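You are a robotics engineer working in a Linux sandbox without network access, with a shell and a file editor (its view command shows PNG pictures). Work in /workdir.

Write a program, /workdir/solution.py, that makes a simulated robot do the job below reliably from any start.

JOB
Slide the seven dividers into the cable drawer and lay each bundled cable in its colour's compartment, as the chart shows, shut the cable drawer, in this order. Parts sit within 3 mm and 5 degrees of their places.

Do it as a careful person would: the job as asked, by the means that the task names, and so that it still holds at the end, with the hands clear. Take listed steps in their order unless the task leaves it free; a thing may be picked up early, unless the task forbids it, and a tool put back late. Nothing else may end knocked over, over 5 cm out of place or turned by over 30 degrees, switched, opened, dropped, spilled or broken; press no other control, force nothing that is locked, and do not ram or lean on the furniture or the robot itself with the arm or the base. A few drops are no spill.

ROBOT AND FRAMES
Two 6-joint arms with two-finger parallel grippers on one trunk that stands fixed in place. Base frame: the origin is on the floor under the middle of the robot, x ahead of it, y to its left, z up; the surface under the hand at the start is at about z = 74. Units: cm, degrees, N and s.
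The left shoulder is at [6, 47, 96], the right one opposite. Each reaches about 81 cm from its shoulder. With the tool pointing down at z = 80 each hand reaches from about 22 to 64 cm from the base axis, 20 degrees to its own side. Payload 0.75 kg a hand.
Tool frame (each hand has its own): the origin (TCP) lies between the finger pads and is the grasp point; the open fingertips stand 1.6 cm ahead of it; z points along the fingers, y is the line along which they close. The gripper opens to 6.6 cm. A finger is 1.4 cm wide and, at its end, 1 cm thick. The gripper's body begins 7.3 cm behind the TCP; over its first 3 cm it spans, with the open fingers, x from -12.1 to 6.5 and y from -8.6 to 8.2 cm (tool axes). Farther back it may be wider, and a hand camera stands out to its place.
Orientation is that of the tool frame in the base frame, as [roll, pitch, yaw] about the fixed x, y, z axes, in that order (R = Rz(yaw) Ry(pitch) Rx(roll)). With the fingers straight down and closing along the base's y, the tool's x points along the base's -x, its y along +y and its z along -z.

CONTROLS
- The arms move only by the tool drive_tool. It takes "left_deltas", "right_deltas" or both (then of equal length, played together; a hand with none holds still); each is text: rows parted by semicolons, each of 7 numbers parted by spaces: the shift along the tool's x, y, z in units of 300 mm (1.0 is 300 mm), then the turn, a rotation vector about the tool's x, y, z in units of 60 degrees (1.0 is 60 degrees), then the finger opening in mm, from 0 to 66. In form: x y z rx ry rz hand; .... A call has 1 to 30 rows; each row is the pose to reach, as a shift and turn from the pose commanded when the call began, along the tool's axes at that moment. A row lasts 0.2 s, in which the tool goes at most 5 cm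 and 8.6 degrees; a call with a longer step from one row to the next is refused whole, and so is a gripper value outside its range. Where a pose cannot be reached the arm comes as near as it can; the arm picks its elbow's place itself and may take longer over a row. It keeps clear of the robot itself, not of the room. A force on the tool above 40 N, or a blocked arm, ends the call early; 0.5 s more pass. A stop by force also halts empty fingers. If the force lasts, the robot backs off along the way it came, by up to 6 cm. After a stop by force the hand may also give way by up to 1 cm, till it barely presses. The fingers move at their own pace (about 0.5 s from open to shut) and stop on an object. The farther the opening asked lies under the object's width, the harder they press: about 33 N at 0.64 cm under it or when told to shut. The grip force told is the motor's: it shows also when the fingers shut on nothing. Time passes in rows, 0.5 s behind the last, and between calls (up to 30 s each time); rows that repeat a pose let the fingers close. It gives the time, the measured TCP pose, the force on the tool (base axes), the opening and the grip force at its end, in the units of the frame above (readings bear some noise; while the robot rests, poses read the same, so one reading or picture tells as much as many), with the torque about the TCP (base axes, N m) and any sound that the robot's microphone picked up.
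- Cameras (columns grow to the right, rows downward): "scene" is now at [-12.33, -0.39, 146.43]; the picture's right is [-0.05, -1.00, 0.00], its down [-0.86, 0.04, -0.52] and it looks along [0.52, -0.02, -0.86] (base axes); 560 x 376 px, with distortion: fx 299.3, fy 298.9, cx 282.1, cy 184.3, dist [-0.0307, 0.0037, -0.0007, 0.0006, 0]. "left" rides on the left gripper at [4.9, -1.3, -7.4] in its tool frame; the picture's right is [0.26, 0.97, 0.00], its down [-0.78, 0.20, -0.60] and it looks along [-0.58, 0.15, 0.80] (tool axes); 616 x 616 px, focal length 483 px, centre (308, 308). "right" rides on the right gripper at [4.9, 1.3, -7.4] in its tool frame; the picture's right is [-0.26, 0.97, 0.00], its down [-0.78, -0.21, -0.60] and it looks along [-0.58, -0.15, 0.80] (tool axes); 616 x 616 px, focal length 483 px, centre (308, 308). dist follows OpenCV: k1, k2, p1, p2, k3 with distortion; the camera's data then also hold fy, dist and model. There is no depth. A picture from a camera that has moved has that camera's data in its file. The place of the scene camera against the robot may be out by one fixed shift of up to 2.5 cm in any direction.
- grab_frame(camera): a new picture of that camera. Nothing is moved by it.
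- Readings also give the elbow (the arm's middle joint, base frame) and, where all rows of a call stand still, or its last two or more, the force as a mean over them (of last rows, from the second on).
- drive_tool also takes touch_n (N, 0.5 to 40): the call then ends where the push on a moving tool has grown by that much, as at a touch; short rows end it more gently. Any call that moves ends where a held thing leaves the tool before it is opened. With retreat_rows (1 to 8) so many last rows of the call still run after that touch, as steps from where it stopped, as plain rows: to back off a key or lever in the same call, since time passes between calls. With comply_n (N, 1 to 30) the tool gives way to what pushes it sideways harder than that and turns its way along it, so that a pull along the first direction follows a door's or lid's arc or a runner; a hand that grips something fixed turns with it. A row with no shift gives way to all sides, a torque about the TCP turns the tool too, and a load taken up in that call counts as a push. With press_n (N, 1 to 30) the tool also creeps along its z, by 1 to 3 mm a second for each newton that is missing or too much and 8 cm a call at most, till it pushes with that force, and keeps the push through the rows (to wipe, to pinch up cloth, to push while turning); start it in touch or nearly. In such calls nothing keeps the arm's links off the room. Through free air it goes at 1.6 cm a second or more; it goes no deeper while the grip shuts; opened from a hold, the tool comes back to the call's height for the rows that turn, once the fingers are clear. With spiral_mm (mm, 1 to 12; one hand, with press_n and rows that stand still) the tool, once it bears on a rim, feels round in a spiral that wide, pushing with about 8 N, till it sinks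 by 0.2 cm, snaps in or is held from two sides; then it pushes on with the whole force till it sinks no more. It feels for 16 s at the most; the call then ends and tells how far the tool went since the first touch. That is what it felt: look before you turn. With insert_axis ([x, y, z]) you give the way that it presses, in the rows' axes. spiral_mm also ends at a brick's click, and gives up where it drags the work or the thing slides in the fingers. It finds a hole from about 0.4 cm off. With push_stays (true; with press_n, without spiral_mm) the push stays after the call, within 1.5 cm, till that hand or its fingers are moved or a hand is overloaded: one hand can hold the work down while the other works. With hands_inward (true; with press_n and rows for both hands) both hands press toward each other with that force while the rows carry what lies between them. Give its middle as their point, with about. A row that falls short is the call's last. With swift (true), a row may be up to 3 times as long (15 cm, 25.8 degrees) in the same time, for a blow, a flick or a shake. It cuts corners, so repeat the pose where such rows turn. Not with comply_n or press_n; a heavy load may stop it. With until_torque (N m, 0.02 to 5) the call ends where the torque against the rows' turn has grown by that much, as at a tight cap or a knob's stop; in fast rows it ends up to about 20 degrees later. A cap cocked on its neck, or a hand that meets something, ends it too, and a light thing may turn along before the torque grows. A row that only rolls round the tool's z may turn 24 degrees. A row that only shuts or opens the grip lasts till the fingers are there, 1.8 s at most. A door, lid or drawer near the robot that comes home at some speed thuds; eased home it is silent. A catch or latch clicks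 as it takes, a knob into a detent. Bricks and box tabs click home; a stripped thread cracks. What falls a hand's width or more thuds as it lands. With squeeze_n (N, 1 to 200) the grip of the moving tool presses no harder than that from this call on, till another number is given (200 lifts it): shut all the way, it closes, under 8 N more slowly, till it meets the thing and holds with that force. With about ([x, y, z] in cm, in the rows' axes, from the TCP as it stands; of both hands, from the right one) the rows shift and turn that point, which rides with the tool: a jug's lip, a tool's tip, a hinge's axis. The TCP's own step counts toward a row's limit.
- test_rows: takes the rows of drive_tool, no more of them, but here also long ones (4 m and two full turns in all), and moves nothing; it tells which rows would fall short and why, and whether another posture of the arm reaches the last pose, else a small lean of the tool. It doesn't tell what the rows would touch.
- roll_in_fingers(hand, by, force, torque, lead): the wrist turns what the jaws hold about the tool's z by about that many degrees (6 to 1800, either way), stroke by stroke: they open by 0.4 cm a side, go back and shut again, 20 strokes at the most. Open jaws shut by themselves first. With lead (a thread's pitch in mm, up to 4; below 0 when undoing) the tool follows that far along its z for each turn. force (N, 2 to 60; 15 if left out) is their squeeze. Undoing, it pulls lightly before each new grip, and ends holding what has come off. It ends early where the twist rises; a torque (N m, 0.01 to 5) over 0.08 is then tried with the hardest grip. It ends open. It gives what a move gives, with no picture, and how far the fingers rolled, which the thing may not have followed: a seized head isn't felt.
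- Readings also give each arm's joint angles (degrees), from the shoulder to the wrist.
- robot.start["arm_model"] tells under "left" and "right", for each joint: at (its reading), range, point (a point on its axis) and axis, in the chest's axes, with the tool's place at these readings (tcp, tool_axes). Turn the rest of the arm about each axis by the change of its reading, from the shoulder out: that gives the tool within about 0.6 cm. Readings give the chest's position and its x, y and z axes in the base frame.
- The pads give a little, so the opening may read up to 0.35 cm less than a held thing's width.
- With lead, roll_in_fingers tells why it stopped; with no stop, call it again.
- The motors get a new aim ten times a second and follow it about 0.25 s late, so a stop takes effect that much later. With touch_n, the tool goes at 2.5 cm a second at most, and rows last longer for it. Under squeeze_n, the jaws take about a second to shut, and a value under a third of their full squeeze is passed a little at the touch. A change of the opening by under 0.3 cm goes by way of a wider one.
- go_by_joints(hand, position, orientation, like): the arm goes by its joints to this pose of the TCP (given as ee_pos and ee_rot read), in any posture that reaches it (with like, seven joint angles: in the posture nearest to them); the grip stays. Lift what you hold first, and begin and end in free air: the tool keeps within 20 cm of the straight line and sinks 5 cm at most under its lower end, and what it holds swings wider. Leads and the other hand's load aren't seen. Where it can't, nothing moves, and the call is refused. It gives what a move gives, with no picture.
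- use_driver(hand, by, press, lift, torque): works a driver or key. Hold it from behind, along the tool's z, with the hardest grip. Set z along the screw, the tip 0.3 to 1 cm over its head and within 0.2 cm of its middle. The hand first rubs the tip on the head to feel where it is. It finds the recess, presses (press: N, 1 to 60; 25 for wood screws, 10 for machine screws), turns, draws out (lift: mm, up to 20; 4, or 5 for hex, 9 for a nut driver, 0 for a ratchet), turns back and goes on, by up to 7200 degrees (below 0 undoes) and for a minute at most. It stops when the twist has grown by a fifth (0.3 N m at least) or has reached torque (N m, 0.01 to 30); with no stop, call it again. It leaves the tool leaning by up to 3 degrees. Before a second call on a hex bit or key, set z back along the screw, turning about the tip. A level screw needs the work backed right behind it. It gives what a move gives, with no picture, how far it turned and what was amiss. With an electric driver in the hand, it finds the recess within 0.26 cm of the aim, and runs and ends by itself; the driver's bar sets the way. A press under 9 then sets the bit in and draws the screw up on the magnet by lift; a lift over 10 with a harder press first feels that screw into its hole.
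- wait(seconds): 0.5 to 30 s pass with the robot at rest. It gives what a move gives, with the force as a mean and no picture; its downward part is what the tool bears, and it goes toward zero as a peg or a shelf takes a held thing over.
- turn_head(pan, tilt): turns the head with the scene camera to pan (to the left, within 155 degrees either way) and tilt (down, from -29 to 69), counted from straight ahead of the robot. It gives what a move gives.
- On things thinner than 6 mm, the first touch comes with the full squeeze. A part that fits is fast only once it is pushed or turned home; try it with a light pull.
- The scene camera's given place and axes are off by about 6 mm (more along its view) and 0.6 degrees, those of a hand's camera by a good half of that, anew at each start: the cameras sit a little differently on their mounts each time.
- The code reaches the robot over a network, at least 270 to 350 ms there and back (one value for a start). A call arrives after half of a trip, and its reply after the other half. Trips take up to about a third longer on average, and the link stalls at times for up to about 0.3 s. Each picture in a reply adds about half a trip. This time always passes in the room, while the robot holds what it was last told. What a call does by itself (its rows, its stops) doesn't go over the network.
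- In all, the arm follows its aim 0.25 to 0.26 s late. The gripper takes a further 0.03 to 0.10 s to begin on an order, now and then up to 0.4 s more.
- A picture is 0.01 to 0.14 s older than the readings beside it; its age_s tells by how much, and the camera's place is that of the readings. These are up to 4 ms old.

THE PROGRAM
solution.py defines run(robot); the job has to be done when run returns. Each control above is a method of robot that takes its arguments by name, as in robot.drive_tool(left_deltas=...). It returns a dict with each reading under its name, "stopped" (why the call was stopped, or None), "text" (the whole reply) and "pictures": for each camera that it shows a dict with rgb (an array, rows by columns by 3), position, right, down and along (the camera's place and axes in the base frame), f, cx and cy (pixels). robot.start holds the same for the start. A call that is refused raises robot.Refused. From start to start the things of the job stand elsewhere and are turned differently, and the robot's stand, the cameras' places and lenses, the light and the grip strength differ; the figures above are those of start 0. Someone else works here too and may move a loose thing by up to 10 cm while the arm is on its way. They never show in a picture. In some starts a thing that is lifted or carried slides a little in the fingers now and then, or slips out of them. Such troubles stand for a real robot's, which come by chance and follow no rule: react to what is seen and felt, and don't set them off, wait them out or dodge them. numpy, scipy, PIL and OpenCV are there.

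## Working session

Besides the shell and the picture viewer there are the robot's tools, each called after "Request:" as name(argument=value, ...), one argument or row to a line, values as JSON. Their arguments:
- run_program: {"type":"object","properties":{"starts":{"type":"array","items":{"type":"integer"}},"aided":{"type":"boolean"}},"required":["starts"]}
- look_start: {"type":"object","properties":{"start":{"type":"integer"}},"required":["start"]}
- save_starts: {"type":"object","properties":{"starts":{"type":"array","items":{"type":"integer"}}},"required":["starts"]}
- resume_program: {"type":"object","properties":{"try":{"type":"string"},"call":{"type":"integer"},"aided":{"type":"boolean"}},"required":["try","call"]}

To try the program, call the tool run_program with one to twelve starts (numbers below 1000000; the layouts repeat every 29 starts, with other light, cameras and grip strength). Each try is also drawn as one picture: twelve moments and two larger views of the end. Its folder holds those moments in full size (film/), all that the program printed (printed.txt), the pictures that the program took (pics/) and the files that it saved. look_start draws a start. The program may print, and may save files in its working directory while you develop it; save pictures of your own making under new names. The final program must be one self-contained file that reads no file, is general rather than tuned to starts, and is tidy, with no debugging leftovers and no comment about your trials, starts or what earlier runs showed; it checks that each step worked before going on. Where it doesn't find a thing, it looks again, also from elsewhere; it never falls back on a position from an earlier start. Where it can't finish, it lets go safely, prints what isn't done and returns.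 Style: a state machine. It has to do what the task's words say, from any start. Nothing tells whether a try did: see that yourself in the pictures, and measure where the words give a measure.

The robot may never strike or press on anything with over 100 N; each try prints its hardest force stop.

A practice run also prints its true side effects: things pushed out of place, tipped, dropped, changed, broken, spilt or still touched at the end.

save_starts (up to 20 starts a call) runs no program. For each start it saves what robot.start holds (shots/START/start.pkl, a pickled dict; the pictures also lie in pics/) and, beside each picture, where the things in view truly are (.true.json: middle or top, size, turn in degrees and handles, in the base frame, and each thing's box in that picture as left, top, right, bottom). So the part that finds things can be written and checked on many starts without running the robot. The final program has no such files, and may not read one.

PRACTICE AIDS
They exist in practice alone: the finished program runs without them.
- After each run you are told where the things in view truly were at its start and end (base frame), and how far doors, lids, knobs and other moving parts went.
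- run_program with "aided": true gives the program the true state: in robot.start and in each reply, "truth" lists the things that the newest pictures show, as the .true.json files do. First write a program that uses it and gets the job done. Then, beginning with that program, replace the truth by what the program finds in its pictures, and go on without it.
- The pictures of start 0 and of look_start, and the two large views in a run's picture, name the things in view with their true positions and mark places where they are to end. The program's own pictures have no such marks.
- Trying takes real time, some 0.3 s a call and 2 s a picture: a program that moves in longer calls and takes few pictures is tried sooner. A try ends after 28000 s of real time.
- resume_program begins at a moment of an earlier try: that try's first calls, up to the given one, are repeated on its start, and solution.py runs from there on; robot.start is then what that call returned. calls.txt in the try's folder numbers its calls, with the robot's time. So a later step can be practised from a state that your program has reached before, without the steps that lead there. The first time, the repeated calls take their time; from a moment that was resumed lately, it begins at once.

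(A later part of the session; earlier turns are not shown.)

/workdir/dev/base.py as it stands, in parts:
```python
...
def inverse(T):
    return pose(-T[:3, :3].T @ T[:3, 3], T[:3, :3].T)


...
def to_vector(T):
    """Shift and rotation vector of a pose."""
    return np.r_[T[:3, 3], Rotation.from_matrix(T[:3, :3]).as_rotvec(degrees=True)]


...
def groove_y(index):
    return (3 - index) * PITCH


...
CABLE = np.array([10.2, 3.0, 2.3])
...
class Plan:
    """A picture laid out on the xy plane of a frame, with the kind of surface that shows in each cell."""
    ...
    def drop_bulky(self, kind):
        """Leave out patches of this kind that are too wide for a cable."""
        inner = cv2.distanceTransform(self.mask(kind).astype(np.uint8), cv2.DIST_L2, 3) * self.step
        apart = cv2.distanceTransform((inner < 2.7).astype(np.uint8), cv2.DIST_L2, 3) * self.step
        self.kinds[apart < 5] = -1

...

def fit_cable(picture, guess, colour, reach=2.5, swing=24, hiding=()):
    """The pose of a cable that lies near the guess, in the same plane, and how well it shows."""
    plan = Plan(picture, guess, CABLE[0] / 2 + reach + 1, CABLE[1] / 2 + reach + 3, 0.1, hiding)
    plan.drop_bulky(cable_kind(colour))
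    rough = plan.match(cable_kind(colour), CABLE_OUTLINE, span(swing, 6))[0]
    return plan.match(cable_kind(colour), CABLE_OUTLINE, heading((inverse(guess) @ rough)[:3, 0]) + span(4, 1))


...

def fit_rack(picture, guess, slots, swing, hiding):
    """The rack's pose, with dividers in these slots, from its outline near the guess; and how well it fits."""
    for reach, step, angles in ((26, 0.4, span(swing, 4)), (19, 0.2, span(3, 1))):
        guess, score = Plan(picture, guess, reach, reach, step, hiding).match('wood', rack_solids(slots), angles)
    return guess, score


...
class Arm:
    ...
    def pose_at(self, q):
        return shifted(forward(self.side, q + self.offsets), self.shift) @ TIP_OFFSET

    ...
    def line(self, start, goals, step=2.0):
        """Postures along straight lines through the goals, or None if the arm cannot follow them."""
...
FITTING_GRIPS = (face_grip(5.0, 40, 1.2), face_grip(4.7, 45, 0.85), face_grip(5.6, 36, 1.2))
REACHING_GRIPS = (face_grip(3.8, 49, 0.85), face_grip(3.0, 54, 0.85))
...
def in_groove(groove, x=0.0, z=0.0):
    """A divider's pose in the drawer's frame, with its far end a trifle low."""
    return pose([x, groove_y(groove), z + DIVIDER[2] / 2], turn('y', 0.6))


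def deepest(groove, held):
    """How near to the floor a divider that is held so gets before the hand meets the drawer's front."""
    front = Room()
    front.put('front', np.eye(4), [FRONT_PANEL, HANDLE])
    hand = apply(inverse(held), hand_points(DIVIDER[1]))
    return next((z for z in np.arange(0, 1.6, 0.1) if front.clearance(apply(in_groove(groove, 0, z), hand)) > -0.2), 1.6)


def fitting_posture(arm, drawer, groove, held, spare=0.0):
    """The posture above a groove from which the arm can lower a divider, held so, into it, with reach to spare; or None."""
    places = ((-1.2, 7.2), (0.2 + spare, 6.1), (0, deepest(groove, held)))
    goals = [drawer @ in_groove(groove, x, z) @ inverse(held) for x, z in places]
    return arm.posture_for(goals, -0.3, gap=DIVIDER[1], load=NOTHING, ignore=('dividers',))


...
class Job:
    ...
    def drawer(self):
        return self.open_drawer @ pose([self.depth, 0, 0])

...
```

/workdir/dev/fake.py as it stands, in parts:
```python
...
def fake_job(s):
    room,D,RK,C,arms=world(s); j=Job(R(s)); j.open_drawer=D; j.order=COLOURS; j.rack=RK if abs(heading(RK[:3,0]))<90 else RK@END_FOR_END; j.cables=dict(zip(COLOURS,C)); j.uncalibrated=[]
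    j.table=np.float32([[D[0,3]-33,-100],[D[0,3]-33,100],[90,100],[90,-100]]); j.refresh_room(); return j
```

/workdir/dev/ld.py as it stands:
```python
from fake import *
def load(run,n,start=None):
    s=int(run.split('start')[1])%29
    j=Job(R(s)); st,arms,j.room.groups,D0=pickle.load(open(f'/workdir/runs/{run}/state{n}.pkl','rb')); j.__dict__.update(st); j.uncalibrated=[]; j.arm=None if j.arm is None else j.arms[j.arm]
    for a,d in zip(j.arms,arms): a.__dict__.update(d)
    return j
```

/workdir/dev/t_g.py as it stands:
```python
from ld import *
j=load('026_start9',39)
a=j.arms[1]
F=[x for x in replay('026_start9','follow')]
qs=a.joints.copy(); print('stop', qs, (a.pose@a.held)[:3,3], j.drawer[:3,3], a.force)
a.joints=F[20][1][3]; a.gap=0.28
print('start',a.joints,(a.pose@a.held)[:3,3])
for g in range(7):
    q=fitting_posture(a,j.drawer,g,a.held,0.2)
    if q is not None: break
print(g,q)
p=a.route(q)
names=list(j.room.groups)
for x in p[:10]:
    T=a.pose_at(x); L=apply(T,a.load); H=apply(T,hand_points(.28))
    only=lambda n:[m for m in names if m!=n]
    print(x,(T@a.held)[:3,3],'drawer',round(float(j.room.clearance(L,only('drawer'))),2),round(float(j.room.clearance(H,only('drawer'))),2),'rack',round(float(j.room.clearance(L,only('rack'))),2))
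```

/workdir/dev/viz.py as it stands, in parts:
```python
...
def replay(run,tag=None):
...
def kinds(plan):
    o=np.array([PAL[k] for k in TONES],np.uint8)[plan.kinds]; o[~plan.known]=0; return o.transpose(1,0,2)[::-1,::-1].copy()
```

```bash
cd /workdir/dev && sed -i 's/F\[20\]/F[19]/' t_g.py && python3 t_g.py
```

```text
stop [ 47.32  11.04 132.2   84.84 -24.17 -36.71] [ 41.57 -20.16  84.23] [53.75 -5.09 75.8 ] [ 6.5  5.5 -6.8]
start [ 46.15   6.95 142.43  97.98 -32.54 -49.47] [ 37.7  -29.83  81.85]
2 [ 54.84  51.93  52.05 -37.17  56.39  73.75]
[ 46.44   7.94 139.1   93.48 -29.58 -45.36] [ 39.27 -26.51  82.77] drawer 0.4 7.77 rack 5.03
[ 46.73   8.93 135.77  88.97 -26.61 -41.25] [ 40.58 -23.26  83.8 ] drawer 0.83 6.97 rack 7.42
[ 47.02   9.93 132.44  84.47 -23.65 -37.15] [ 41.65 -20.11  84.9 ] drawer 1.93 6.65 rack 10.19
[ 47.31  10.92 129.11  79.96 -20.68 -33.04] [ 42.48 -17.07  86.05] drawer 3.08 6.81 rack 20.0
[ 47.6   11.91 125.78  75.46 -17.72 -28.93] [ 43.1  -14.17  87.23] drawer 4.32 7.22 rack 20.0
[ 47.89  12.9  122.45  70.95 -14.75 -24.82] [ 43.53 -11.43  88.41] drawer 5.38 7.91 rack 20.0
[ 48.18  13.9  119.12  66.45 -11.79 -20.72] [43.8  -8.86 89.56] drawer 6.51 8.78 rack 20.0
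[ 48.47  14.89 115.79  61.94  -8.83 -16.61] [43.92 -6.47 90.67] drawer 7.64 20.0 rack 20.0
[ 48.76  15.88 112.46  57.43  -5.86 -12.5 ] [43.94 -4.28 91.73] drawer 8.72 20.0 rack 20.0
[ 49.05  16.88 109.13  52.93  -2.9   -8.4 ] [43.87 -2.28 92.71] drawer 20.0 20.0 rack 20.0
```

```bash
cd /workdir && grep -l -E "lost what|left the tool" runs/*/log.txt | while read f; do echo "== $f"; grep -n -E -B3 "left the tool|lost what" $f | grep -v "^--" | cut -c1-150 | head -12; done 2>&1 | head -150
```

```text
== runs/015_start17/log.txt
41-  take 72 [ 0.01  0.02  0.   -0.06 -0.5   0.58] 327 0.84 true [-0.01 -0.02 -0.   -0.59]
42-  take 75 [-0.02 -0.01 -0.04 -0.15  0.37 -0.46] 352 0.82 true [ 0.01 -0.01  0.03 -0.12]
43-   hand [-0.25  0.19  0.03 -0.25 -0.45  0.1 ]
44:   !! 81 drive_tool .2] stopped in row 1 (right hand): the held thing left the tool; the commanded pose is now the measured one
== runs/018_start3/log.txt
80-  sight green 78 [-0.3 -0.1  0. ] 0.66 true [ 0.17  0.18 -0.05 -0.13  2.3 ]
81-   hand [ 0.15  0.2  -0.1  -0.08  0.12 -0.65]
82-   gap 1.54
83:   !! 81 drive_tool .9] stopped in row 3 (left hand): the held thing left the tool; the commanded pose is now the measured one
84:SETBACK take_cable the left hand lost what it held 81
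== runs/019_start2/log.txt
45-  take 57 [-0.03  0.3  -0.01 -0.66 -0.19  0.38] 359 0.91 true [-0.19  0.23  0.02 -0.17]
46-   hand [ 0.05 -0.1  -0.11  0.18 -0.14 -0.09]
47-fit_divider 61 143.3
48:   !! 62 drive_tool 1] stopped in row 8 (right hand): the held thing left the tool; the commanded pose is now the measured one
49:SETBACK fit_divider the right hand lost what it held 62
== runs/019_start5/log.txt
98-  rack 3 to 3 [ 0.  -0.2  1. ] 0.9 true [ 0.11 -0.01  0.   -0.35]
99-  take 147 [ 0.07  0.37 -0.19 -1.37  0.18  0.41] 381 0.84 true [ 0.04 -0.38  0.18 -0.76]
100-   hand [-0.14  0.06  0.01 -0.19 -0.19 -0.04]
101:SETBACK take_divider the right hand lost what it held 152
== runs/021_start1/log.txt
345-   !! 328 drive_tool 0] stops so far: 1, the hardest at 40 N stopped in row 5 (left hand): the force on the tool passed its limit at 40 N (the rea
346-   hand [-0.22 -1.42 -2.58  1.05 -0.21 -0.23]
347-   gap 2.96
348:SETBACK take_cable the left hand lost what it held 330
490-   !! 415 drive_tool 0] stops so far: 6, the hardest at 40 N stopped in row 7 (left hand): the force on the tool passed its limit at 40 N (the rea
491-   hand [-0.47 -1.22 -2.28  1.09 -0.67  1.1 ]
492-   gap 2.71
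493:SETBACK take_cable the left hand lost what it held 417
== runs/021_start17/log.txt
24-   hand [-0.14 -0.12  0.04  0.22 -0.1  -0.31]
25-   gap 0.3
26-lift_divider 37 87.4
27:   !! 38 drive_tool .9] stopped in row 6 (right hand): the held thing left the tool; the commanded pose is now the measured one
28:SETBACK lift_divider the right hand lost what it held 38
== runs/025_start0/log.txt
27-   gap 0.3 0.4
28-lift_divider 36 92.4
29-DROP 6 0.38 [ 34.48 -25.51  81.66]
30:SETBACK lift_divider the right hand lost what it held 40
79-   gap 0.27 0.4
80-lift_divider 79 202.7
81-DROP 5 0.85 [ 45.69 -16.82  89.64]
82:SETBACK lift_divider the right hand lost what it held 83
139-   gap 0.29 0.4
140-lift_divider 138 343.6
141-DROP 4 0.47 [ 36.53 -34.15  81.7 ]
142:SETBACK lift_divider the right hand lost what it held 142
== runs/025_start13/log.txt
27-   gap 0.28 0.4
28-lift_divider 37 93.8
29-DROP 6 0.2 [ 40.89 -37.26  81.17]
30:SETBACK lift_divider the right hand lost what it held 41
234-   gap 0.28 0.4
235-lift_divider 197 419.4
236-DROP 5 0.95 [ 52.49 -19.79  88.68]
237:SETBACK lift_divider the right hand lost what it held 201
320-   gap 0.28 0.4
321-lift_divider 275 636.6
322-DROP 4 0.58 [ 41.49 -43.51  82.02]
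323:SETBACK lift_divider the right hand lost what it held 279
== runs/025_start24/log.txt
27-   gap 0.28 0.4
28-lift_divider 36 92.9
29-DROP 6 0.74 [46.45 11.61 95.72]
30:SETBACK lift_divider the right hand lost what it held 40
57-     held [ 0.65  0.02 -0.91 -2.31 13.07 -0.39] 259 0.73
58-hand_over 58 157.1
59-  pass left [39.99  0.   86.  ] [ 30. -20.  30.] [-43.17  36.99 103.22  49.34 -42.49  74.39]
60:   !! 59 drive_tool .9] stopped in row 8 (left hand): the held thing left the tool; the commanded pose is now the measured one
61:SETBACK hand_over the left hand lost what it held 59
== runs/025_start8/log.txt
27-   gap 0.28 0.4
28-lift_divider 37 89.6
29-DROP 6 0.89 [ 41.94 -10.92  88.55]
30:SETBACK lift_divider the right hand lost what it held 41
55-   gap 0.26 0.4
56-lift_divider 59 152.4
57-DROP 5 0.42 [ 33.08 -23.18  82.46]
58:SETBACK lift_divider the right hand lost what it held 63
83-   gap 0.27 0.4
84-lift_divider 82 211.7
85-DROP 4 0.5 [ 33.65 -28.02  82.14]
86:SETBACK lift_divider the right hand lost what it held 86
== runs/026_start9/log.txt
28-lift_divider 36 92.7
29-carry_divider 37 94.9
30-     held [-0.1   0.04 -0.21  0.58 -0.89 -0.05] 168 0.98
31:   !! 39 drive_tool .0] stopped in row 5 (right hand): the held thing left the tool; the commanded pose is now the measured one
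32:SETBACK carry_divider the right hand lost what it held 39
```

```bash
cd /workdir && sed -n 262,278p runs/026_start1/log.txt | cut -c1-170; sed -n 386,394p runs/026_start24/log.txt | cut -c1-170; cat > dev/t_g.py <<'E'
from ld import *
for run in ('026_start1','026_start24'):
    F=[x for x in replay(run,'follow')]
    print(run,len(F))
    for t,x,k in F[-7:]: print(' ',x[0],len(x[1]),x[1][-1],x[3],x[6],x[7])
E
cd dev && python3 t_g.py
```

```text
    sight 242 [-7.49  0.04  2.73] [7.41 0.   2.67] False true [-0.1  0.   2.6  0.   0.2] F [ 1.7 -0.8  1.8]
leave_divider 243 502.9
check_divider 245 506.1
  track [ 0.    0.03 -0.06  0.    0.12 -0.09] 162 0.88
    seat 6 [ -7.42 -17.95  -0.2 ] [  7.48 -18.02   0.04] 297 0.9
  DIVIDER 6 right [-0.2   0.04] true [0. 0. 0. 0. 0.]
choose 247 509.4
take_cable 247 509.4
  plan grey right [ 0.   -0.39] [ 0.53  0.   -0.85] 4.8 spot None
  sight grey 249 [0.6 0.5 0. ] 0.83 true [-0.62  0.05 -0.05 -1.6   2.3 ]
   hand [-0.08  0.09  0.02 -0.02 -0.34 -0.23]
   gap 1.95
lay_cable 253 528.5
  track [ 0.02  0.03  0.15 -0.08 -0.13 -0.11] 51 1.0
  drop [0.04 0.03 1.53]
SETBACK lay_cable the right arm cannot get there 259
Traceback (most recent call last):
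check_cable 371 795.2
  track [ 0.03 -0.03  0.02 -0.05  0.11  0.07] 193 0.93
  CABLE white left [-0.1 -0.1  0. ] 0.7 true None
choose 373 797.1
take_cable 373 797.1
  plan grey left [ 0.   -0.43] [ 0.34  0.   -0.94] 4.8 spot None
  sight grey 375 [ 0.7 -0.2  0. ] 0.82 true None
SETBACK take_cable the left arm cannot get there 376
Traceback (most recent call last):
026_start1 137
  right 6 [ 35.03  14.86 148.95  65.03 -18.86 -29.07] [ 35.06  14.56 149.06  64.66 -18.81 -28.74] False True
  right 4 [ 33.85  18.69 147.41  58.5  -19.83 -23.28] [ 34.07  18.82 147.35  58.29 -20.22 -23.11] True True
  right 7 [ 35.34   6.01 149.17  88.85 -16.33 -53.97] [ 35.43   5.85 149.26  89.19 -16.5  -54.46] False True
  right 33 [ 47.7   65.37  29.26 -21.69  67.57  54.24] [ 47.81  65.75  29.27 -22.58  67.95  54.8 ] False True
  right 2 [ 47.74  66.24  29.44 -22.12  66.68  54.93] [ 47.82  66.54  29.28 -22.58  67.04  55.44] True True
  right 3 [ 47.74  67.45  30.47 -22.61  64.68  56.06] [ 47.82  67.96  29.27 -22.7   65.76  55.72] True True
  right 2 [ 47.74  68.01  30.69 -22.8   63.98  56.46] [ 47.72  68.66  29.73 -22.76  64.85  56.07] True True
026_start24 201
  left 4 [-19.31  41.59  79.49   7.4   38.83 -26.22] [-19.57  41.28  79.54   6.31  38.58 -26.41] True True
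  left 2 [-19.31  42.33  79.6    7.59  37.99 -26.47] [-19.56  42.19  79.51   6.28  37.88 -26.45] True True
  left 3 [-19.31  42.87  79.66   7.73  37.4  -26.65] [-19.54  42.77  79.61   6.37  37.2  -26.54] True True
  left 6 [-19.35  37.36  77.99   5.4   44.13 -24.92] [-19.45  37.41  78.17   4.4   43.79 -24.94] True True
  left 4 [-22.56  22.4   96.01   8.31  41.98 -29.61] [-22.78  22.57  95.79   7.57  41.93 -29.74] False True
  left 15 [-65.65  62.1   37.25  17.    75.15 -80.46] [-65.88  62.61  36.61  18.13  75.71 -80.28] False True
  left 6 [-63.92  67.78  32.23  16.96  73.94 -79.04] [-63.9   67.74  32.06  17.58  73.96 -78.82] False True
```

```bash
cd /workdir && sed -n 436,475p runs/026_start13/log.txt | grep -v "^  cable" | cut -c1-170; cat > dev/t_g.py <<'E'
from ld import *
import sys
run='026_start13'
f=[x for x in replay(run) if x[0] in('follow','fit_rack')]
idx=[i for i,x in enumerate(f) if x[0]=='fit_rack' and list(x[1][2])==[6]]
print(idx)
j=load(run,358); a=j.arms[1]
for i in range(idx[0],idx[-1]+12):
    t,x,k=f[i]
    if t=='follow': print(i,x[0],len(x[1]),x[1][-1],x[3]-x[1][-1],x[4],to_vector(inverse(a.pose_at(x[1][-1]))@a.pose_at(x[3])))
    else: print(i,t)
E
cd dev && python3 t_g.py
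```

```text
  DIVIDER 5 right None true None
  track [ 0.27  0.01 -0.03  0.01 -0.04  0.05] 211 0.93
    seat 5 [ -7.5  -11.95  -0.27] [  7.4  -11.95  -0.27] 239 0.86
  DIVIDER 5 right [-0.27 -0.27] true None
choose 354 639.2
take_divider 354 639.2
  rack 6 [ 0.   0.2 -1. ] 0.54 true None
  take 358 [-0.1   0.03  0.86 -1.68  0.34  1.24] 77 0.89 true None
SETBACK take_divider no divider is where it was expected 358
recover 358 647.5
survey 361 654.5
  depth 0.4999999999999993 0.7180992313067784
  rack [ 41.99 -46.6 ] 4.0 0.8587922
  neutrals [-0.22  0.1  -1.05] [0.94 0.82 0.5 ]
choose 364 661.1
take_divider 364 661.1
  rack 6 [ 0.2  0.  -1. ] 0.56 true None
  take 368 [ 0.01  0.12 -0.04 -5.15 -0.03  2.13] 136 0.84 true None
   hand [ 0.15 -1.05 -0.24  1.11 -0.31  1.51]
   gap 0.28 0.4 True
lift_divider 372 682.4
carry_divider 373 684.8
     held [-0.35  0.02  0.26  0.11 -0.95  0.07] 148 0.94
fit_divider 375 689.5
  track [ 0.25  0.06 -0.01  0.06 -0.11  0.04] 183 0.88
  track [ 0.25  0.05 -0.01  0.06 -0.12  0.04] 185 0.89
     held [-0.04 -0.03  0.14 -0.23 -0.36  0.17] 149 0.94
    sight 377 [-8.66 -0.46  7.15] [ 6.24 -0.52  7.09] True true None F [-9.8 -4.5  1.5]
  track [-0.02  0.03 -0.02  0.1  -0.08  0.11] 148 0.82
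     held [ 0.05  0.05 -0.22  1.11 -0.19 -0.13] 148 0.96
    sight 379 [-7.37 -1.53  6.65] [ 7.51 -2.3   6.42] True true None F [-20.6  -6.5   5.6]
[192, 196, 198]
192 fit_rack
193 right 9 [-24.87  10.73 149.92 -45.23 -25.56  22.33] [-3.35  0.36  0.06 -0.83 -1.49  0.75] [-1.  1. -1. -1. -1. -1.] [ 0.25 -1.51 -0.29  1.14 -0.89  2.67]
194 right 6 [-28.13  -1.46 148.8  -76.51 -20.04  55.97] [-2.68 -0.02  0.14  1.06 -1.13 -0.63] [-1. -1. -1. -1.  1.  1.] [ 0.09 -1.21 -0.33  0.98 -0.87  2.42]
195 right 20 [  5.83 -35.28 122.17   0.54  91.75   6.17] [ 0.04 -0.46  0.25 -0.3  -0.77  0.3 ] [ 1. -1. -1.  1.  1. -1.] [-0.15 -0.08 -0.    0.19 -1.01  0.28]
196 fit_rack
197 right 12 [  3.32 -20.76 155.61 -34.86  20.01  56.01] [-2.9   0.14  0.06 -0.23 -0.69  0.38] [-1.  1.  1. -1. -1.  1.] [-0.36 -1.11  0.22  1.   -0.29  2.64]
198 fit_rack
199 right 9 [-24.09  10.64 150.12 -42.4  -25.22  21.07] [-2.31 -0.37 -0.13 -1.13 -0.53  1.65] [-1.  1. -1. -1. -1. -1.] [-0.14 -1.18 -0.33  1.04 -0.79  2.23]
200 right 7 [-19.97  16.32 148.13 -25.37 -27.05   2.9 ] [-0.11 -0.08 -0.05 -1.33 -0.48  1.42] [ 1.  1. -1.  1. -1. -1.] [-0.24  0.13 -0.02 -0.48 -0.56  0.28]
201 right 1 [-19.97  16.32 148.13 -25.37 -27.05   2.9 ] [ 0.14  0.12 -0.19 -0.55 -0.19  0.87] [ 1.  1. -1.  1.  1. -1.] [-0.17  0.13  0.08 -0.3  -0.26  0.26]
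202 right 1 [-19.97  16.32 148.13 -25.37 -27.05   2.9 ] [-1.88 -0.25  0.14 -0.27 -0.38  0.34] [-1. -1.  1.  1.  1. -1.] [ 0.15 -1.05 -0.24  1.11 -0.31  1.51]
203 right 6 [-21.73   3.33 147.87 -46.7  -16.66  25.7 ] [-1.54  0.07  0.29  0.15 -0.72  0.99] [-1. -1. -1. -1.  1.  1.] [ 0.29 -0.69 -0.12  0.6  -0.21  2.37]
204 right 12 [ 25.36  21.77 106.61 -44.76  20.62  63.79] [-0.58 -0.11  0.42 -0.4  -0.66  0.26] [ 1.  1. -1.  1.  1.  1.] [-0.03 -0.41  0.1  -0.06 -0.15  0.26]
205 right 4 [ 24.61  24.61 103.14 -42.79  20.9   61.05] [-1.67 -0.36  0.6  -0.    0.37  0.44] [-1.  1. -1.  1.  1. -1.] [-0.07 -1.73  0.16  1.44  0.4   1.69]
206 right 4 [ 23.85  24.92 103.27 -40.93  19.14  58.95] [-0.64  0.12  0.01  1.23  0.64 -0.27] [ 1.  1. -1.  1. -1. -1.] [ 0.21 -0.69  0.17  0.75  0.82  1.36]
207 right 2 [ 23.76  25.34 103.45 -40.62  18.65  58.54] [ 0.31 -0.01  0.19  0.01 -0.09 -0.87] [ 1.  1.  1. -1. -1. -1.] [ 0.21  0.25 -0.03 -0.21  0.12 -1.15]
208 right 2 [ 23.91  24.9  103.43 -42.63  18.99  61.13] [-0.21  0.16  0.18  0.37  0.32 -0.71] [-1. -1. -1. -1.  1.  1.] [ 0.31 -0.33  0.16  0.45  0.58 -0.28]
209 right 1 [ 24.12  25.64 103.56 -46.03  18.73  65.  ] [ 0.44 -0.44 -0.06  0.26  0.39  1.61] [ 1.  1. -1. -1. -1.  1.] [-0.16  0.34 -0.36 -0.13 -0.19  1.64]
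```

```bash
cd /workdir && cat > dev/t_g.py <<'E'
from ld import *
for run in ('026_start13','026_start1','026_start24','026_start9','025_start0','025_start8'):
  for side in ('left','right'):
    f=[x[1] for x in replay(run,'follow') if x[1][0]==side]
    B=np.array([x[5] for x in f])
    print(run,side,len(f),'\n  med',np.median(B,0).ravel(),'\n  max',np.abs(B).max(0).ravel())
f=[x[1] for x in replay('026_start13','follow') if x[1][0]=='right']
for i,x in enumerate(f):
    if abs(x[5][0,0])>0.5 and i<130: print(i,len(x[1]),x[5][:,0],x[4][0],x[1][-1],x[3]-x[1][-1],x[6])
E
cd dev && python3 t_g.py | head -90
```

```text
026_start13 left 36 
  med [-0.17 -0.61 -0.56 -0.23 -0.11  0.08  0.19 -0.71 -0.34 -0.07 -0.07  0.06] 
  max [0.4  0.88 0.92 0.38 0.31 0.37 0.55 0.91 0.72 0.29 0.19 0.26]
026_start13 right 220 
  med [ 0.84 -0.29 -0.36 -0.11  0.32 -0.1   0.21 -0.5  -0.57  0.03  0.09 -0.18] 
  max [4.15 0.84 1.3  0.76 0.86 0.62 0.9  0.93 1.95 0.96 0.89 0.77]
026_start1 left 18 
  med [-0.09 -0.6  -0.16 -0.15 -0.1  -0.01  0.36 -0.31 -0.15  0.09 -0.18  0.03] 
  max [0.23 0.73 0.51 0.35 0.3  0.14 0.64 0.99 0.46 0.18 0.36 0.21]
026_start1 right 119 
  med [-0.11 -0.55 -0.49  0.    0.16 -0.23 -0.12 -0.45 -0.5   0.08  0.15 -0.31] 
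  max [0.42 0.75 0.76 0.67 0.46 0.41 0.25 0.76 0.74 0.37 0.38 0.81]
026_start24 left 118 
  med [-0.04 -0.6  -0.68 -0.23  0.04  0.23  0.08 -0.52 -0.6  -0.2  -0.04  0.23] 
  max [0.51 1.23 1.88 0.5  0.69 0.87 0.86 1.4  2.23 0.62 0.59 0.73]
026_start24 right 83 
  med [-0.14 -0.73 -0.32  0.34 -0.22 -0.06  0.07 -0.71 -0.44  0.26 -0.13 -0.21] 
  max [0.53 0.93 1.14 0.83 0.82 0.26 0.3  0.93 0.68 0.65 0.62 0.49]
026_start9 left 92 
  med [-0.06 -0.79 -0.59 -0.27 -0.17  0.05 -0.03 -0.59 -0.35 -0.32 -0.26 -0.03] 
  max [0.36 1.15 1.03 0.51 0.37 0.32 0.7  1.1  0.89 0.57 0.54 0.44]
026_start9 right 211 
  med [-0.35 -1.38  0.41 -0.15 -0.15  0.12 -0.08 -1.5   0.28 -0.14 -0.14  0.15] 
  max [0.87 1.74 0.82 0.51 0.46 0.63 0.29 1.9  1.09 0.46 0.35 0.57]
025_start0 left 61 
  med [ 0.02 -0.84 -0.08 -0.22  0.    0.03  0.24 -0.62 -0.45  0.04 -0.2   0.17] 
  max [0.27 0.94 1.03 0.46 0.16 0.62 1.27 0.95 0.89 0.59 0.48 0.56]
025_start0 right 102 
  med [-0.19 -0.69 -0.2   0.03 -0.1   0.03  0.1  -0.45 -0.43  0.01 -0.11 -0.15] 
  max [0.76 0.98 0.69 0.28 0.48 0.28 0.26 0.85 1.01 0.39 0.43 0.66]
025_start8 left 45 
  med [-0.04 -0.54 -0.31 -0.46 -0.16  0.05  0.16 -0.59 -0.21 -0.27 -0.19  0.15] 
  max [0.26 0.8  0.64 0.75 0.39 0.35 0.53 0.85 0.57 0.53 0.35 0.34]
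025_start8 right 166 
  med [-0.04 -0.69  0.   -0.02 -0.3   0.16  0.13 -0.48 -0.02  0.   -0.28  0.05] 
  max [0.6  0.99 0.67 0.43 0.61 0.73 0.33 0.76 0.53 0.54 0.61 0.35]
93 1 [0.62 0.21] -1.0 [ 27.95  35.12  83.61 -17.83  37.72  40.13] [ 0.49 -0.27  0.01  0.41  0.65  0.11] False
94 1 [0.91 0.21] -1.0 [ 28.16  35.09  83.67 -17.63  37.96  40.15] [ 0.28 -0.13 -0.05  0.29  0.23  0.04] False
95 1 [1.08 0.21] -1.0 [ 28.11  35.12  83.75 -17.48  37.76  39.93] [ 0.22 -0.11  0.21  0.17 -0.   -0.32] False
96 1 [1.21 0.21] -1.0 [ 27.84  35.68  82.77 -16.35  39.09  38.91] [-0.07  0.08  0.15  0.4   0.26 -0.97] False
97 3 [1.17 0.21] 1.0 [ 27.9   35.16  81.83 -16.37  40.62  38.85] [ 0.16  0.42 -0.24  0.54  0.85 -0.64] True
98 12 [1.17 0.21] -1.0 [ 27.99  37.27  84.55 -17.92  35.44  40.76] [ 0.2  -0.62 -0.23  0.19  0.58  0.42] True
99 2 [1.17 0.21] -1.0 [ 28.22  35.01  83.71 -17.05  38.16  40.2 ] [-0.37  0.24  0.07  0.72  0.06 -1.03] True
100 10 [1.17 0.21] -1.0 [ 27.91  38.06  82.02 -14.8   39.67  38.14] [-0.56 -1.4  -0.4   0.35  0.99 -0.58] True
101 2 [1.17 0.21] -1.0 [ 27.41  35.7   81.09 -14.18  42.14  37.13] [-0.34  0.31  0.23  0.6  -0.21 -0.6 ] True
102 2 [1.17 0.21] 1.0 [ 27.69  37.22  79.07 -12.83  43.73  36.  ] [-0.02  0.36 -0.42  0.02  0.73  0.75] False
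103 2 [1.17 0.2 ] -1.0 [ 27.35  37.3   77.86 -11.53  45.19  34.07] [-0.25  0.25  0.01  0.58  0.47 -0.08] False
104 1 [1.02 0.2 ] 1.0 [ 27.44  37.82  78.05 -12.09  44.49  34.8 ] [ 0.28  0.13 -0.07  0.04  0.4   0.88] False
105 2 [1.02 0.37] -1.0 [ 27.35  37.34  77.79 -11.44  45.38  33.92] [-0.02  0.47 -0.16  0.13  0.46 -0.39] False
106 2 [1.01 0.37] 1.0 [ 27.49  37.42  77.51 -12.18  45.45  34.98] [ 0.13 -0.09  0.2   0.6   0.17 -0.13] False
107 1 [1.01 0.45] -1.0 [ 27.4   37.24  78.43 -11.93  44.29  34.54] [ 0.04 -0.37  0.4   0.47 -0.13 -0.25] False
108 11 [1.03 0.45] 1.0 [ 27.86  38.44  81.17 -13.36  40.49  36.76] [-0.1  -0.54 -0.27 -0.39 -0.1  -0.06] True
109 2 [1.03 0.45] 1.0 [ 27.75  36.34  80.11 -13.2   42.72  35.95] [-0.1   0.04  0.23  0.34 -0.23 -0.33] True
110 1 [1.03 0.45] -1.0 [26.96 38.1  76.29 -9.97 47.62 32.89] [ 0.07 -0.39  0.7   0.08 -0.94 -0.23] False
111 1 [1.08 0.45] -1.0 [26.98 38.29 76.01 -9.92 48.03 33.01] [ 0.07  0.05 -0.08  0.11 -0.11 -0.32] False
112 1 [1.12 0.45] -1.0 [26.81 39.18 74.31 -9.02 50.05 32.38] [ 0.13  0.13 -0.18  0.21 -0.08 -0.13] False
113 5 [1.2  0.45] -1.0 [26.94 35.77 70.49 -8.03 57.06 30.88] [-1.3  -0.36  0.13  0.04 -0.58 -0.12] True
114 15 [1.2  0.45] -1.0 [  5.83 -35.28 122.17   0.54  91.75   6.17] [-1.6  -0.99  0.33  0.22 -0.57 -0.63] False
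115 27 [0.84 0.45] 1.0 [ 48.03  35.76 120.29 -24.06 -62.66 118.62] [-0.62 -0.05 -0.02 -0.5  -0.25 -0.66] False
116 3 [0.84 0.09] 1.0 [ 53.96  33.99 122.09  -5.74 -58.85 109.11] [-0.53 -0.17 -0.34 -1.03 -0.43  0.  ] False
117 4 [ 0.84 -0.23] -1.0 [ 52.    26.26 137.39  -7.71 -67.26 108.42] [-1.11 -0.   -0.77 -0.16  0.1  -0.12] False
```

```bash
cd /workdir && cat > dev/t_g.py <<'E'
from ld import *
f=[x[1] for x in replay('026_start13','follow') if x[1][0]=='right']
for i,x in enumerate(f):
    if 135<i<185: print(i,len(x[1]),x[5][:,0],int(x[4][0]),'want',round(x[1][-1][0],2),'aim',round(x[8][0][0],2),'got',round(x[3][0],2),x[6])
E
cd dev && python3 t_g.py | head -90; cd ..; grep -n "sight" runs/026_start13/log.txt | awk '$3>290 && $3<352' | cut -c1-130
```

```text
136 1 [2.21 0.21] -1 want 29.17 aim 26.81 got 29.36 False
137 2 [2.32 0.21] -1 want 28.48 aim 26.01 got 28.92 False
138 2 [2.58 0.21] -1 want 28.54 aim 25.81 got 28.91 False
139 2 [2.8  0.21] -1 want 28.3 aim 25.35 got 28.61 False
140 1 [2.99 0.21] -1 want 28.52 aim 25.38 got 28.6 False
141 2 [3.04 0.21] -1 want 28.39 aim 25.2 got 28.57 False
142 2 [3.15 0.21] -1 want 28.37 aim 25.07 got 28.52 False
143 10 [3.24 0.21] 1 want 28.82 aim 28.77 got 29.11 True
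144 2 [3.24 0.21] 1 want 29.15 aim 29.09 got 29.44 True
145 2 [3.24 0.21] -1 want 28.07 aim 24.68 got 28.74 False
146 2 [3.6  0.21] -1 want 28.31 aim 24.56 got 28.69 False
147 1 [3.83 0.21] -1 want 28.6 aim 24.62 got 28.74 False
148 2 [3.91 0.21] 1 want 28.82 aim 28.76 got 29.4 False
149 2 [3.91 0.55] -1 want 28.05 aim 23.99 got 28.42 False
150 1 [4.13 0.55] -1 want 28.31 aim 24.03 got 28.34 False
151 1 [4.15 0.55] 1 want 28.77 aim 28.37 got 29.2 False
152 1 [4.15 0.81] -1 want 28.41 aim 24.11 got 28.39 False
153 11 [4.14 0.81] 1 want 28.78 aim 28.12 got 28.74 True
154 8 [4.14 0.81] -1 want 28.53 aim 24.25 got 28.23 True
155 3 [4.14 0.81] 1 want 28.36 aim 27.7 got 27.72 True
156 4 [4.14 0.81] -1 want 22.84 aim 18.55 got 18.87 False
157 3 [3.78 0.81] 1 want 24.64 aim 23.98 got 24.09 False
158 11 [3.78 0.48] -1 want 1.37 aim -2.56 got -1.7 False
159 9 [3.42 0.48] -1 want -24.87 aim -28.43 got -28.22 False
160 6 [3.06 0.48] -1 want -28.13 aim -31.33 got -30.8 True
161 20 [3.06 0.48] 1 want 5.83 aim 5.5 got 5.87 False
162 12 [3.06 0.5 ] -1 want 3.32 aim 0.12 got 0.42 False
163 9 [2.7 0.5] -1 want -24.09 aim -26.93 got -26.39 False
164 7 [2.34 0.5 ] 1 want -19.97 aim -20.32 got -20.08 False
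165 1 [2.34 0.44] 1 want -19.97 aim -20.25 got -19.83 False
166 1 [2.34 0.52] -1 want -19.97 aim -22.45 got -21.84 False
167 6 [1.98 0.52] -1 want -21.73 aim -23.86 got -23.28 True
168 12 [1.98 0.52] 1 want 25.36 aim 24.99 got 24.78 False
169 4 [1.98 0.17] -1 want 24.61 aim 22.48 got 22.93 False
170 4 [1.62 0.17] 1 want 23.85 aim 23.83 got 23.21 False
171 2 [ 1.62 -0.19] 1 want 23.76 aim 24.1 got 24.07 False
172 2 [ 1.62 -0.01] -1 want 23.91 aim 22.15 got 23.71 False
173 1 [ 1.49 -0.01] 1 want 24.12 aim 24.28 got 24.56 False
174 1 [1.49 0.25] -1 want 24.29 aim 22.64 got 23.84 False
175 2 [1.23 0.25] 1 want 25.0 aim 24.89 got 25.11 False
176 3 [1.23 0.32] 1 want 25.14 aim 24.96 got 25.55 False
177 1 [1.23 0.57] -1 want 24.73 aim 23.35 got 25.03 False
178 1 [1.41 0.57] -1 want 24.62 aim 23.07 got 24.97 False
179 1 [1.62 0.57] -1 want 24.39 aim 22.62 got 24.81 False
180 2 [1.87 0.57] -1 want 23.8 aim 21.77 got 24.18 False
181 2 [2.1  0.57] -1 want 23.29 aim 21.03 got 23.81 False
182 2 [2.42 0.57] -1 want 23.09 aim 20.52 got 23.38 True
183 1 [2.42 0.57] -1 want 23.1 aim 20.53 got 23.48 False
184 2 [2.65 0.57] -1 want 22.49 aim 19.69 got 22.96 False
349:    sight 291 [-7.32 -0.37  6.57] [ 7.57 -0.39  6.44] True true [0.3 6.  0.  0.  0. ] F [-9.9 -5.   3. ]
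352:    sight 293 [-7.33 -0.2   4.82] [ 7.56 -0.27  4.67] True true [ 0.3 -0.2  4.6  0.   0.3] F [1.7 0.5 4.1]
355:    sight 295 [-7.4  -0.17  4.68] [ 7.5  -0.18  4.5 ] True true [ 0.3 -0.2  4.5  0.   0.3] F [-9.9 -6.   2.4]
358:    sight 297 [-7.74  0.42  4.79] [7.16 0.15 4.67] True true [ 0.3  0.   4.3 -1.   0.3] F [-6.3 -1.1  4.1]
361:    sight 299 [-7.64  0.67  4.37] [7.26 0.41 4.5 ] True true [ 0.4  0.2  4.1 -1.   0.2] F [-14.9  -3.4   5.6]
364:    sight 301 [-7.61 -0.15  4.51] [7.29 0.22 4.28] True true [ 0.3 -0.1  4.1  1.   0.5] F [-4.6 -0.5 -7.1]
367:    sight 303 [-7.81  0.22  4.84] [7.09 0.37 4.61] True true [0.3 0.  4.2 1.  0.5] F [-4.4 -0.3 -6.1]
370:    sight 305 [-7.6  0.6  4.3] [7.3  0.42 4.59] True true [0.4 0.2 4.  0.  0.1] F [-21.6  -6.    6.9]
373:    sight 307 [-7.7   0.33  4.75] [7.2  0.41 4.44] True true [0.3 0.  4.2 1.  0.5] F [-9.7 -0.3 -5.2]
376:    sight 309 [-7.61  0.54  4.27] [7.29 0.45 4.45] True true [0.4 0.1 4.  0.  0. ] F [-23.6  -6.3   5.9]
379:    sight 311 [-7.59  0.05  4.71] [7.31 0.25 4.39] True true [0.3 0.  4.2 1.  0.5] F [-13.1  -1.5  -7.1]
382:    sight 313 [-7.58  0.36  4.13] [7.31 0.43 4.53] True true [0.4 0.1 3.9 1.  0.1] F [-8.7  2.5  7.8]
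385:    sight 315 [-7.73  0.29  4.74] [7.17 0.4  4.41] True true [0.3 0.  4.2 1.  0.5] F [-24.4  -7.1   2.5]
388:    sight 317 [-7.66  0.39  4.43] [7.24 0.41 4.35] True true [0.4 0.1 4.  0.  0.2] F [-23.   -2.7   5.5]
391:    sight 319 [-7.71  0.01  4.73] [7.18 0.32 4.27] True true [ 0.3 -0.1  4.1  2.   0.5] F [-18.1  -1.4  -6.8]
394:    sight 321 [-7.59 -0.11  4.18] [7.31 0.27 4.26] True true [ 0.4 -0.2  3.9  2.   0. ] F [-10.2   3.4   6.3]
397:    sight 323 [-7.65 -0.15  4.49] [7.25 0.16 4.27] True true [ 0.3 -0.3  4.   2.   0.4] F [-22.7  -3.8   0.1]
400:    sight 325 [-7.59 -0.13  4.73] [7.31 0.03 4.32] True true [ 0.3 -0.3  4.2  1.   0.5] F [-12.2   2.8  -8.6]
402:    sight 327 [-7.42  0.31  2.84] [7.46 0.24 3.67] False true None F [-4.6 -0.9  9.8]
405:    sight 329 [-7.57  0.6   4.66] [7.33 0.51 4.75] True true None F [ -2.4  -0.7 -12. ]
408:    sight 331 [-7.45  0.38  4.77] [7.45 0.47 4.67] True true None F [-14.3   3.2  -5.2]
411:    sight 333 [-7.37  0.17  4.68] [7.52 0.4  4.48] True true None F [-26.   -3.2   4.5]
414:    sight 335 [-7.37 -0.2   4.34] [7.52 0.36 4.26] True true None F [-14.    2.6   6.3]
417:    sight 337 [-7.6   0.65  5.28] [7.29 0.31 5.11] True true [ 0.4  0.2  4.7 -1.   0.4] F [-4.6 -0.5 -7.9]
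420:    sight 339 [-7.65 -0.06  5.34] [7.24 0.27 4.91] True true [ 0.4 -0.2  4.8  2.   0.4] F [ 1.  11.3 -1.1]
423:    sight 341 [-7.26 -0.44  4.71] [7.63 0.06 4.65] True true [ 0.4 -0.4  4.6  2.   0.2] F [-13.2   4.7   8.7]
426:    sight 343 [-7.37  0.19  4.8 ] [ 7.53 -0.05  4.76] True true [ 0.4  0.   4.5 -1.   0.1] F [-14.7  -7.1   1.1]
429:    sight 345 [-7.38 -0.29  4.76] [ 7.52 -0.1   4.56] True true [ 0.4 -0.3  4.5  1.   0.2] F [ 0.4 11.2 -2.9]
431:    sight 347 [-7.44  0.12  2.7 ] [7.45 0.05 2.95] False true [ 0.4 -0.1  2.5  0.   0.2] F [-2.3  0.2  4.7]
```

```bash
cd /workdir && grep -n -E "sight |SETBACK|DIVIDER|pass|!!" runs/026_start24/log.txt | sed -E 's/ +/ /g' | cut -c1-125 | sed -n 1,75p
```

```text
35: sight 40 [-8.47 -0.22 7.4 ] [ 6.43 -0.29 7.23] True true [-1. -0.3 7.2 0. 0.2] F [-14.2 -17.2 0.7]
38: sight 42 [-7.39 0.07 6.6 ] [7.51 0.05 6.36] True true [0.1 0. 6.4 0. 0.3] F [-11.9 -12.4 0.9]
41: sight 44 [-7.29 0.01 5.15] [7.61 0.12 5. ] True true [0.1 0.1 5. 0. 0.2] F [1.7 3.6 4.9]
43: sight 46 [-7.45 0.02 2.81] [7.45 0.07 2.77] False true [-0.1 0. 2.6 0. 0.1] F [-2.5 -3.9 5.6]
48: DIVIDER 5 right [-0.09 -0. ] true [0. 0. 0. 0. 0.]
62: sight 62 [-8.63 -0.12 7.36] [ 6.27 -0.08 7.08] True true [0. 6. 0. 0. 0.] F [-12.9 -11.9 0.8]
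65: sight 64 [-7.29 0.02 6.59] [7.61 0.03 6.42] True true [0. 6. 0. 0. 0.] F [-13.9 -12.6 1.2]
68: sight 66 [-7.37 0.01 5.16] [7.52 0.01 5.04] True true [0.1 0. 4.9 0. 0.2] F [2.5 1.7 4.2]
70: sight 68 [-7.55 0.03 2.58] [7.35 0.05 2.49] False true [0. 0. 2.4 0. 0.1] F [3.2 1.8 4.5]
75: DIVIDER 6 right [-0.24 0.03] true [0. 0. 0. 0. 0.]
86: pass right [40.03 0. 86. ] [-90. 20. 0.] [ 49.07 30.93 126.69 -6.12 -58.46 112.64]
98: sight 99 [-8.66 -0.05 7.31] [6.23 0.02 6.71] True true [-1.2 0. 6.9 0. 0.5] F [-9.7 5.7 1.9]
101: sight 101 [-7.53 -0.29 6.59] [ 7.37 -0.4 6.62] True true [-0.1 -0.2 6.4 0. 0.2] F [-7.9 4.1 3.3]
104: sight 103 [-7.43 -0.17 6.54] [ 7.47 -0.16 6.34] True true [0. 0. 6.2 0. 0.4] F [-9.6 5.9 1.9]
107: sight 105 [-7.43 -0.18 5.02] [ 7.47 -0.13 4.78] True true [0.1 0. 4.6 0. 0.4] F [ 1.5 -1.6 4.6]
110: sight 107 [-7.44 -0.15 4.8 ] [ 7.46 -0.11 4.56] True true [0.1 0. 4.4 0. 0.4] F [ 1. -2.1 3.8]
112: sight 109 [-7.62 -0.09 2.81] [ 7.28 -0.07 2.65] False true [0. 0.1 2.4 0. 0.3] F [ 4.3 -1.6 4.8]
117: DIVIDER 0 left [0.03 0.12] true None
128: pass right [40.03 0. 86. ] [-90. 20. 0.] [ 49.23 30.58 127.37 -5.51 -58.74 112.2 ]
140: sight 141 [-8.86 -0.02 7.17] [ 6.04 -0.05 7.23] True true None F [-8.9 6.8 1.2]
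143: sight 143 [-7.45 -0.15 6.48] [ 7.45 -0.25 6.24] True true None F [-9.3 5.7 1.2]
146: sight 145 [-7.4 -0.11 6.29] [ 7.5 -0.16 6.08] True true None F [ 1.8 -1. 3.7]
149: sight 147 [-7.49 -0.01 4.97] [ 7.41 -0.09 4.74] True true None F [ 1.9 -2.5 4.2]
151: sight 149 [-7.54 -0.03 2.75] [ 7.36 -0.08 2.71] False true None F [ 3.8 -1.5 4.2]
156: DIVIDER 1 left [0.07 0. ] true None
167: pass right [40.03 0. 86. ] [-90. 20. 0.] [ 49.23 30.84 126.71 -6.1 -58.39 112.6 ]
179: sight 181 [-8.59 0.26 7.27] [6.31 0.16 7.56] True true None F [-10.4 10.4 0.9]
182: sight 183 [-7.49 0.15 6.46] [7.41 0.18 6.3 ] True true None F [-11.2 8.5 1.2]
185: sight 185 [-7.25 -0.12 6.21] [ 7.65 -0.07 5.92] True true None F [-10.5 8.4 1.9]
188: sight 187 [-7.38 -0.25 5.24] [ 7.52 -0.29 5.21] True true None F [ 1.6 -1.7 4.1]
191: sight 189 [-7.45 -0.09 4.89] [ 7.45 -0.1 4.68] True true None F [ 2. -4. 2.4]
193: sight 191 [-7.52 -0.07 2.75] [ 7.37 -0.38 3.1 ] False true None F [-0.7 2. 4.5]
198: DIVIDER 2 left [-0.02 -0.07] true None
209: pass right [40.03 0. 86. ] [-90. 0. -30.] [ 29.91 44.54 106.82 -48.66 -71.11 -65.48]
221: sight 225 [-8.7 0.2 7.1] [6.2 0.28 6.89] True true None F [-11.3 12.2 0.8]
224: sight 227 [-7.61 -0.37 6.68] [ 7.29 -0.48 6.48] True true None F [-12.4 12.4 0.3]
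227: sight 229 [-7.29 -0.22 6.71] [ 7.61 -0.31 6.61] True true None F [-1.9 1.6 4.4]
230: sight 231 [-7.28 -0.19 5.28] [ 7.62 -0.32 5.2 ] True true None F [ 1.3 -2. 4.1]
233: sight 233 [-7.31 -0.11 5.05] [ 7.59 -0.14 4.91] True true None F [-0.9 -1.2 3.4]
235: sight 235 [-7.59 -0.06 2.67] [ 7.31 -0.09 2.54] False true None F [ 1.7 -2.1 4. ]
240: DIVIDER 3 left [0.23 0.19] true None
251: pass right [40.03 0. 86. ] [-90. 0. -30.] [ 29.34 44.71 106.24 -50.55 -71.39 -65.22]
252: !! 250 drive_tool 9]
265: sight 268 [-8.74 0.01 6.97] [ 6.16 -0.03 6.76] True true None F [-15.9 17.3 -0.5]
268: sight 270 [-7.48 -0.08 6.54] [ 7.42 -0.1 6.33] True true None F [-15.8 18.8 0.4]
271: sight 272 [-7.34 -0.14 6.34] [ 7.56 -0.23 6.2 ] True true None F [ 16.5 -20.4 -4. ]
274: sight 274 [-7.21 -0.05 5.55] [ 7.69 -0.08 5.49] True true None F [ 4.2 -4.5 3.5]
277: sight 276 [-7.23 -0.03 4.94] [ 7.67 -0.07 4.75] True true None F [-15.7 17.2 0.9]
279: sight 278 [-7.5 -0.24 2.82] [ 7.39 -0.33 3.35] False true None F [-2.8 2.4 5.3]
282: sight 280 [-7.36 -0.31 4.6 ] [ 7.52 -0.37 5.42] True true None F [ 14. -15.5 -5. ]
285: sight 282 [-7.41 0.31 5.08] [7.48 0.47 4.99] True true None F [-16.8 17.8 0.5]
288: sight 284 [-7.37 0.22 4.88] [7.53 0.21 4.6 ] True true None F [-16.2 17.1 1.5]
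290: sight 286 [-7.31 0.13 3.76] [7.59 0.03 3.89] False true None F [-12.2 13.7 10.8]
293: sight 288 [-7.38 0.18 4.71] [7.52 0.1 4.86] True true None F [ 14.8 -17.7 -3.4]
295: sight 290 [-7.3 0.14 3.77] [7.6 0.17 3.88] False true None F [ 1.8 -1.7 10.6]
298: sight 292 [-7.36 -0.02 4.89] [ 7.54 -0.1 5.04] True true None F [ 20.2 -22.3 -2.6]
300: sight 294 [-7.46 -0.3 3.07] [ 7.4 -0.01 4.14] False true None F [-8.8 9. 6.1]
303: sight 296 [-7.18 -0.29 4.77] [ 7.68 -0.07 5.73] True true [0.2 0.2 5. 1. 0.9] F [-5.4 6.9 -3.9]
304: !! 297 drive_tool 0] stops so far: 1, the hardest at 40 N stopped in row 2 (left hand): the force on the tool passed its
305:SETBACK fit_divider the left arm was stopped 297
324: pass left [40.03 0. 86. ] [90. 20. -0.] [ -54.04 33.93 119.51 4.83 -54.97 -109.51]
330: !! 318 drive_tool 9] stops so far: 1, the hardest at 40 N
335: pass right [40.03 0. 86. ] [-90. 20. 0.] [ 50.01 29.38 128.27 -3.19 -57.24 110.8 ]
347: sight 338 [-8.81 -0.49 7.26] [ 6.08 -0.81 7.77] True true [ 0. -6. 0. 0. 0.] F [-13.9 16.9 0.2]
350: sight 340 [-7.65 -0.48 7. ] [ 7.24 -0.53 6.71] True true [ 0. -6. 0. 0. 0.] F [-15.6 19. 1.1]
353: sight 342 [-7.14 -0.18 6.61] [ 7.76 -0.24 6.55] True true [ 0. -6. 0. 0. 0.] F [ 19.7 -22.4 -4. ]
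356: sight 344 [-7.18 -0.3 5.58] [ 7.72 -0.4 5.65] True true [ 0.4 -0.2 5.2 0. 0.2] F [ 16.2 -19.3 -1.9]
359: sight 346 [-7.17 -0.4 5.62] [ 7.73 -0.41 5.49] True true [0.3 0. 5.2 0. 0.4] F [ 11.5 -12.8 -1.6]
362: sight 348 [-7.32 0.21 4.79] [7.58 0.31 4.54] True true [0.2 0.4 4.3 1. 0.4] F [ 19.7 -21.9 -4.5]
365: sight 350 [-7.69 -0.15 4.31] [ 7.21 -0.15 4.27] True true [0. 0. 3.9 0. 0.4] F [-14. 17.2 1.3]
367: sight 352 [-7.58 -0.04 2.63] [ 7.32 -0.04 2.46] False true [0.1 0.1 2.2 0. 0.5] F [ 1. -2.7 4.7]
372: DIVIDER 4 left [0.07 0.08] true None
376: sight white 359 [ 0.2 -0.4 -1. ] 0.78 true None
392: sight grey 375 [ 0.7 -0.2 0. ] 0.82 true None
393:SETBACK take_cable the left arm cannot get there 376
```

```bash
cd /workdir && cat > dev/t_g.py <<'E'
from ld import *
for s in (0,1,3,4,8,11,20):
    j=fake_job(s); print('layout',s,j.drawer[:2,3])
    for g in range(7):
        out=[]
        for arm in j.arms:
            r=[]
            for grip in (*FITTING_GRIPS,*REACHING_GRIPS):
                q=fitting_posture(arm,j.drawer,g,inverse(grip),0.0)
                if q is None: r.append('   -   '); continue
                P=arm.line(q,[j.drawer@in_groove(g,x,z)@grip for x,z in ((0.2,6.1),(0,deepest(g,inverse(grip))))])
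                r.append('%3d/%3d'%(min(p[2] for p in P),max(p[1] for p in P)))
            out.append(' '.join(r))
        if any(c.strip() not in('-','') and int(c.split('/')[0])<50 for o in out for c in [o[:7]]) or all(o[:7].strip()=='-' for o in out): print('  g',g,'y',round(j.drawer[1,3]+groove_y(g),1),' | '.join(out))
E
cd dev && python3 t_g.py
```

```text
layout 0 [55.2 -6.5]
  g 2 y -0.5  41/ 62  48/ 60  31/ 66  54/ 59  60/ 57 |  47/ 60  53/ 58  38/ 62  58/ 57  63/ 55
layout 1 [ 55.2 -16.5]
  g 0 y 1.5  51/ 58  57/ 56  44/ 60  62/ 55  67/ 54 |  35/ 65  43/ 63    -     50/ 61  55/ 59
layout 3 [60.2  8.5]
  g 4 y 2.5  35/ 65  44/ 62    -     52/ 60  58/ 58 |    -       -       -       -       -   
  g 5 y -3.5    -       -       -       -       -    |  41/ 62  49/ 60  30/ 66  56/ 58  62/ 56
layout 4 [ 60.2 -11.5]
  g 1 y 0.5    -     32/ 68    -     42/ 64  50/ 62 |    -       -       -     36/ 67  45/ 64
layout 8 [55.2  3.5]
layout 11 [55.2 13.5]
  g 5 y 1.5  51/ 58  57/ 56  44/ 60  62/ 55  67/ 54 |  35/ 65  43/ 63    -     50/ 61  55/ 59
layout 20 [55.2  8.5]
```

```bash
cd /workdir && cat > dev/t_g.py <<'E'
from ld import *
f=[x for x in replay('026_start13','fit_cable')]
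t,a,k=f[-1]
p=a[0]; print(a[2:5])
plan=Plan(p,a[1],CABLE[0]/2+1.5+1,CABLE[1]/2+1.5+3,0.1,a[5])
k0=kinds(plan); print(plan.table_tone)
plan.drop_bulky('neutral')
k1=kinds(plan)
rgb=np.clip(plan.rgb,0,255).astype(np.uint8).transpose(1,0,2)[::-1,::-1]
im=np.hstack([rgb,k0,k1]); im=cv2.resize(im,None,fx=616/im.shape[0],fy=616/im.shape[0],interpolation=0)
cv2.imwrite('v.png',np.hstack([p.rgb.astype(np.uint8),im])[...,::-1])
c=plan.tones[plan.tones.shape[0]//2-8:plan.tones.shape[0]//2+8,30:-30].reshape(-1,3); print(np.percentile(c,[10,50,90],axis=0))
E
cd dev && python3 t_g.py
```

```text
['white', 1.5, 18]
[ 5.    0.06 -0.11]
[[-0.58 -0.04 -0.04]
 [ 0.22 -0.03  0.03]
 [ 0.43  0.07  0.04]]
```

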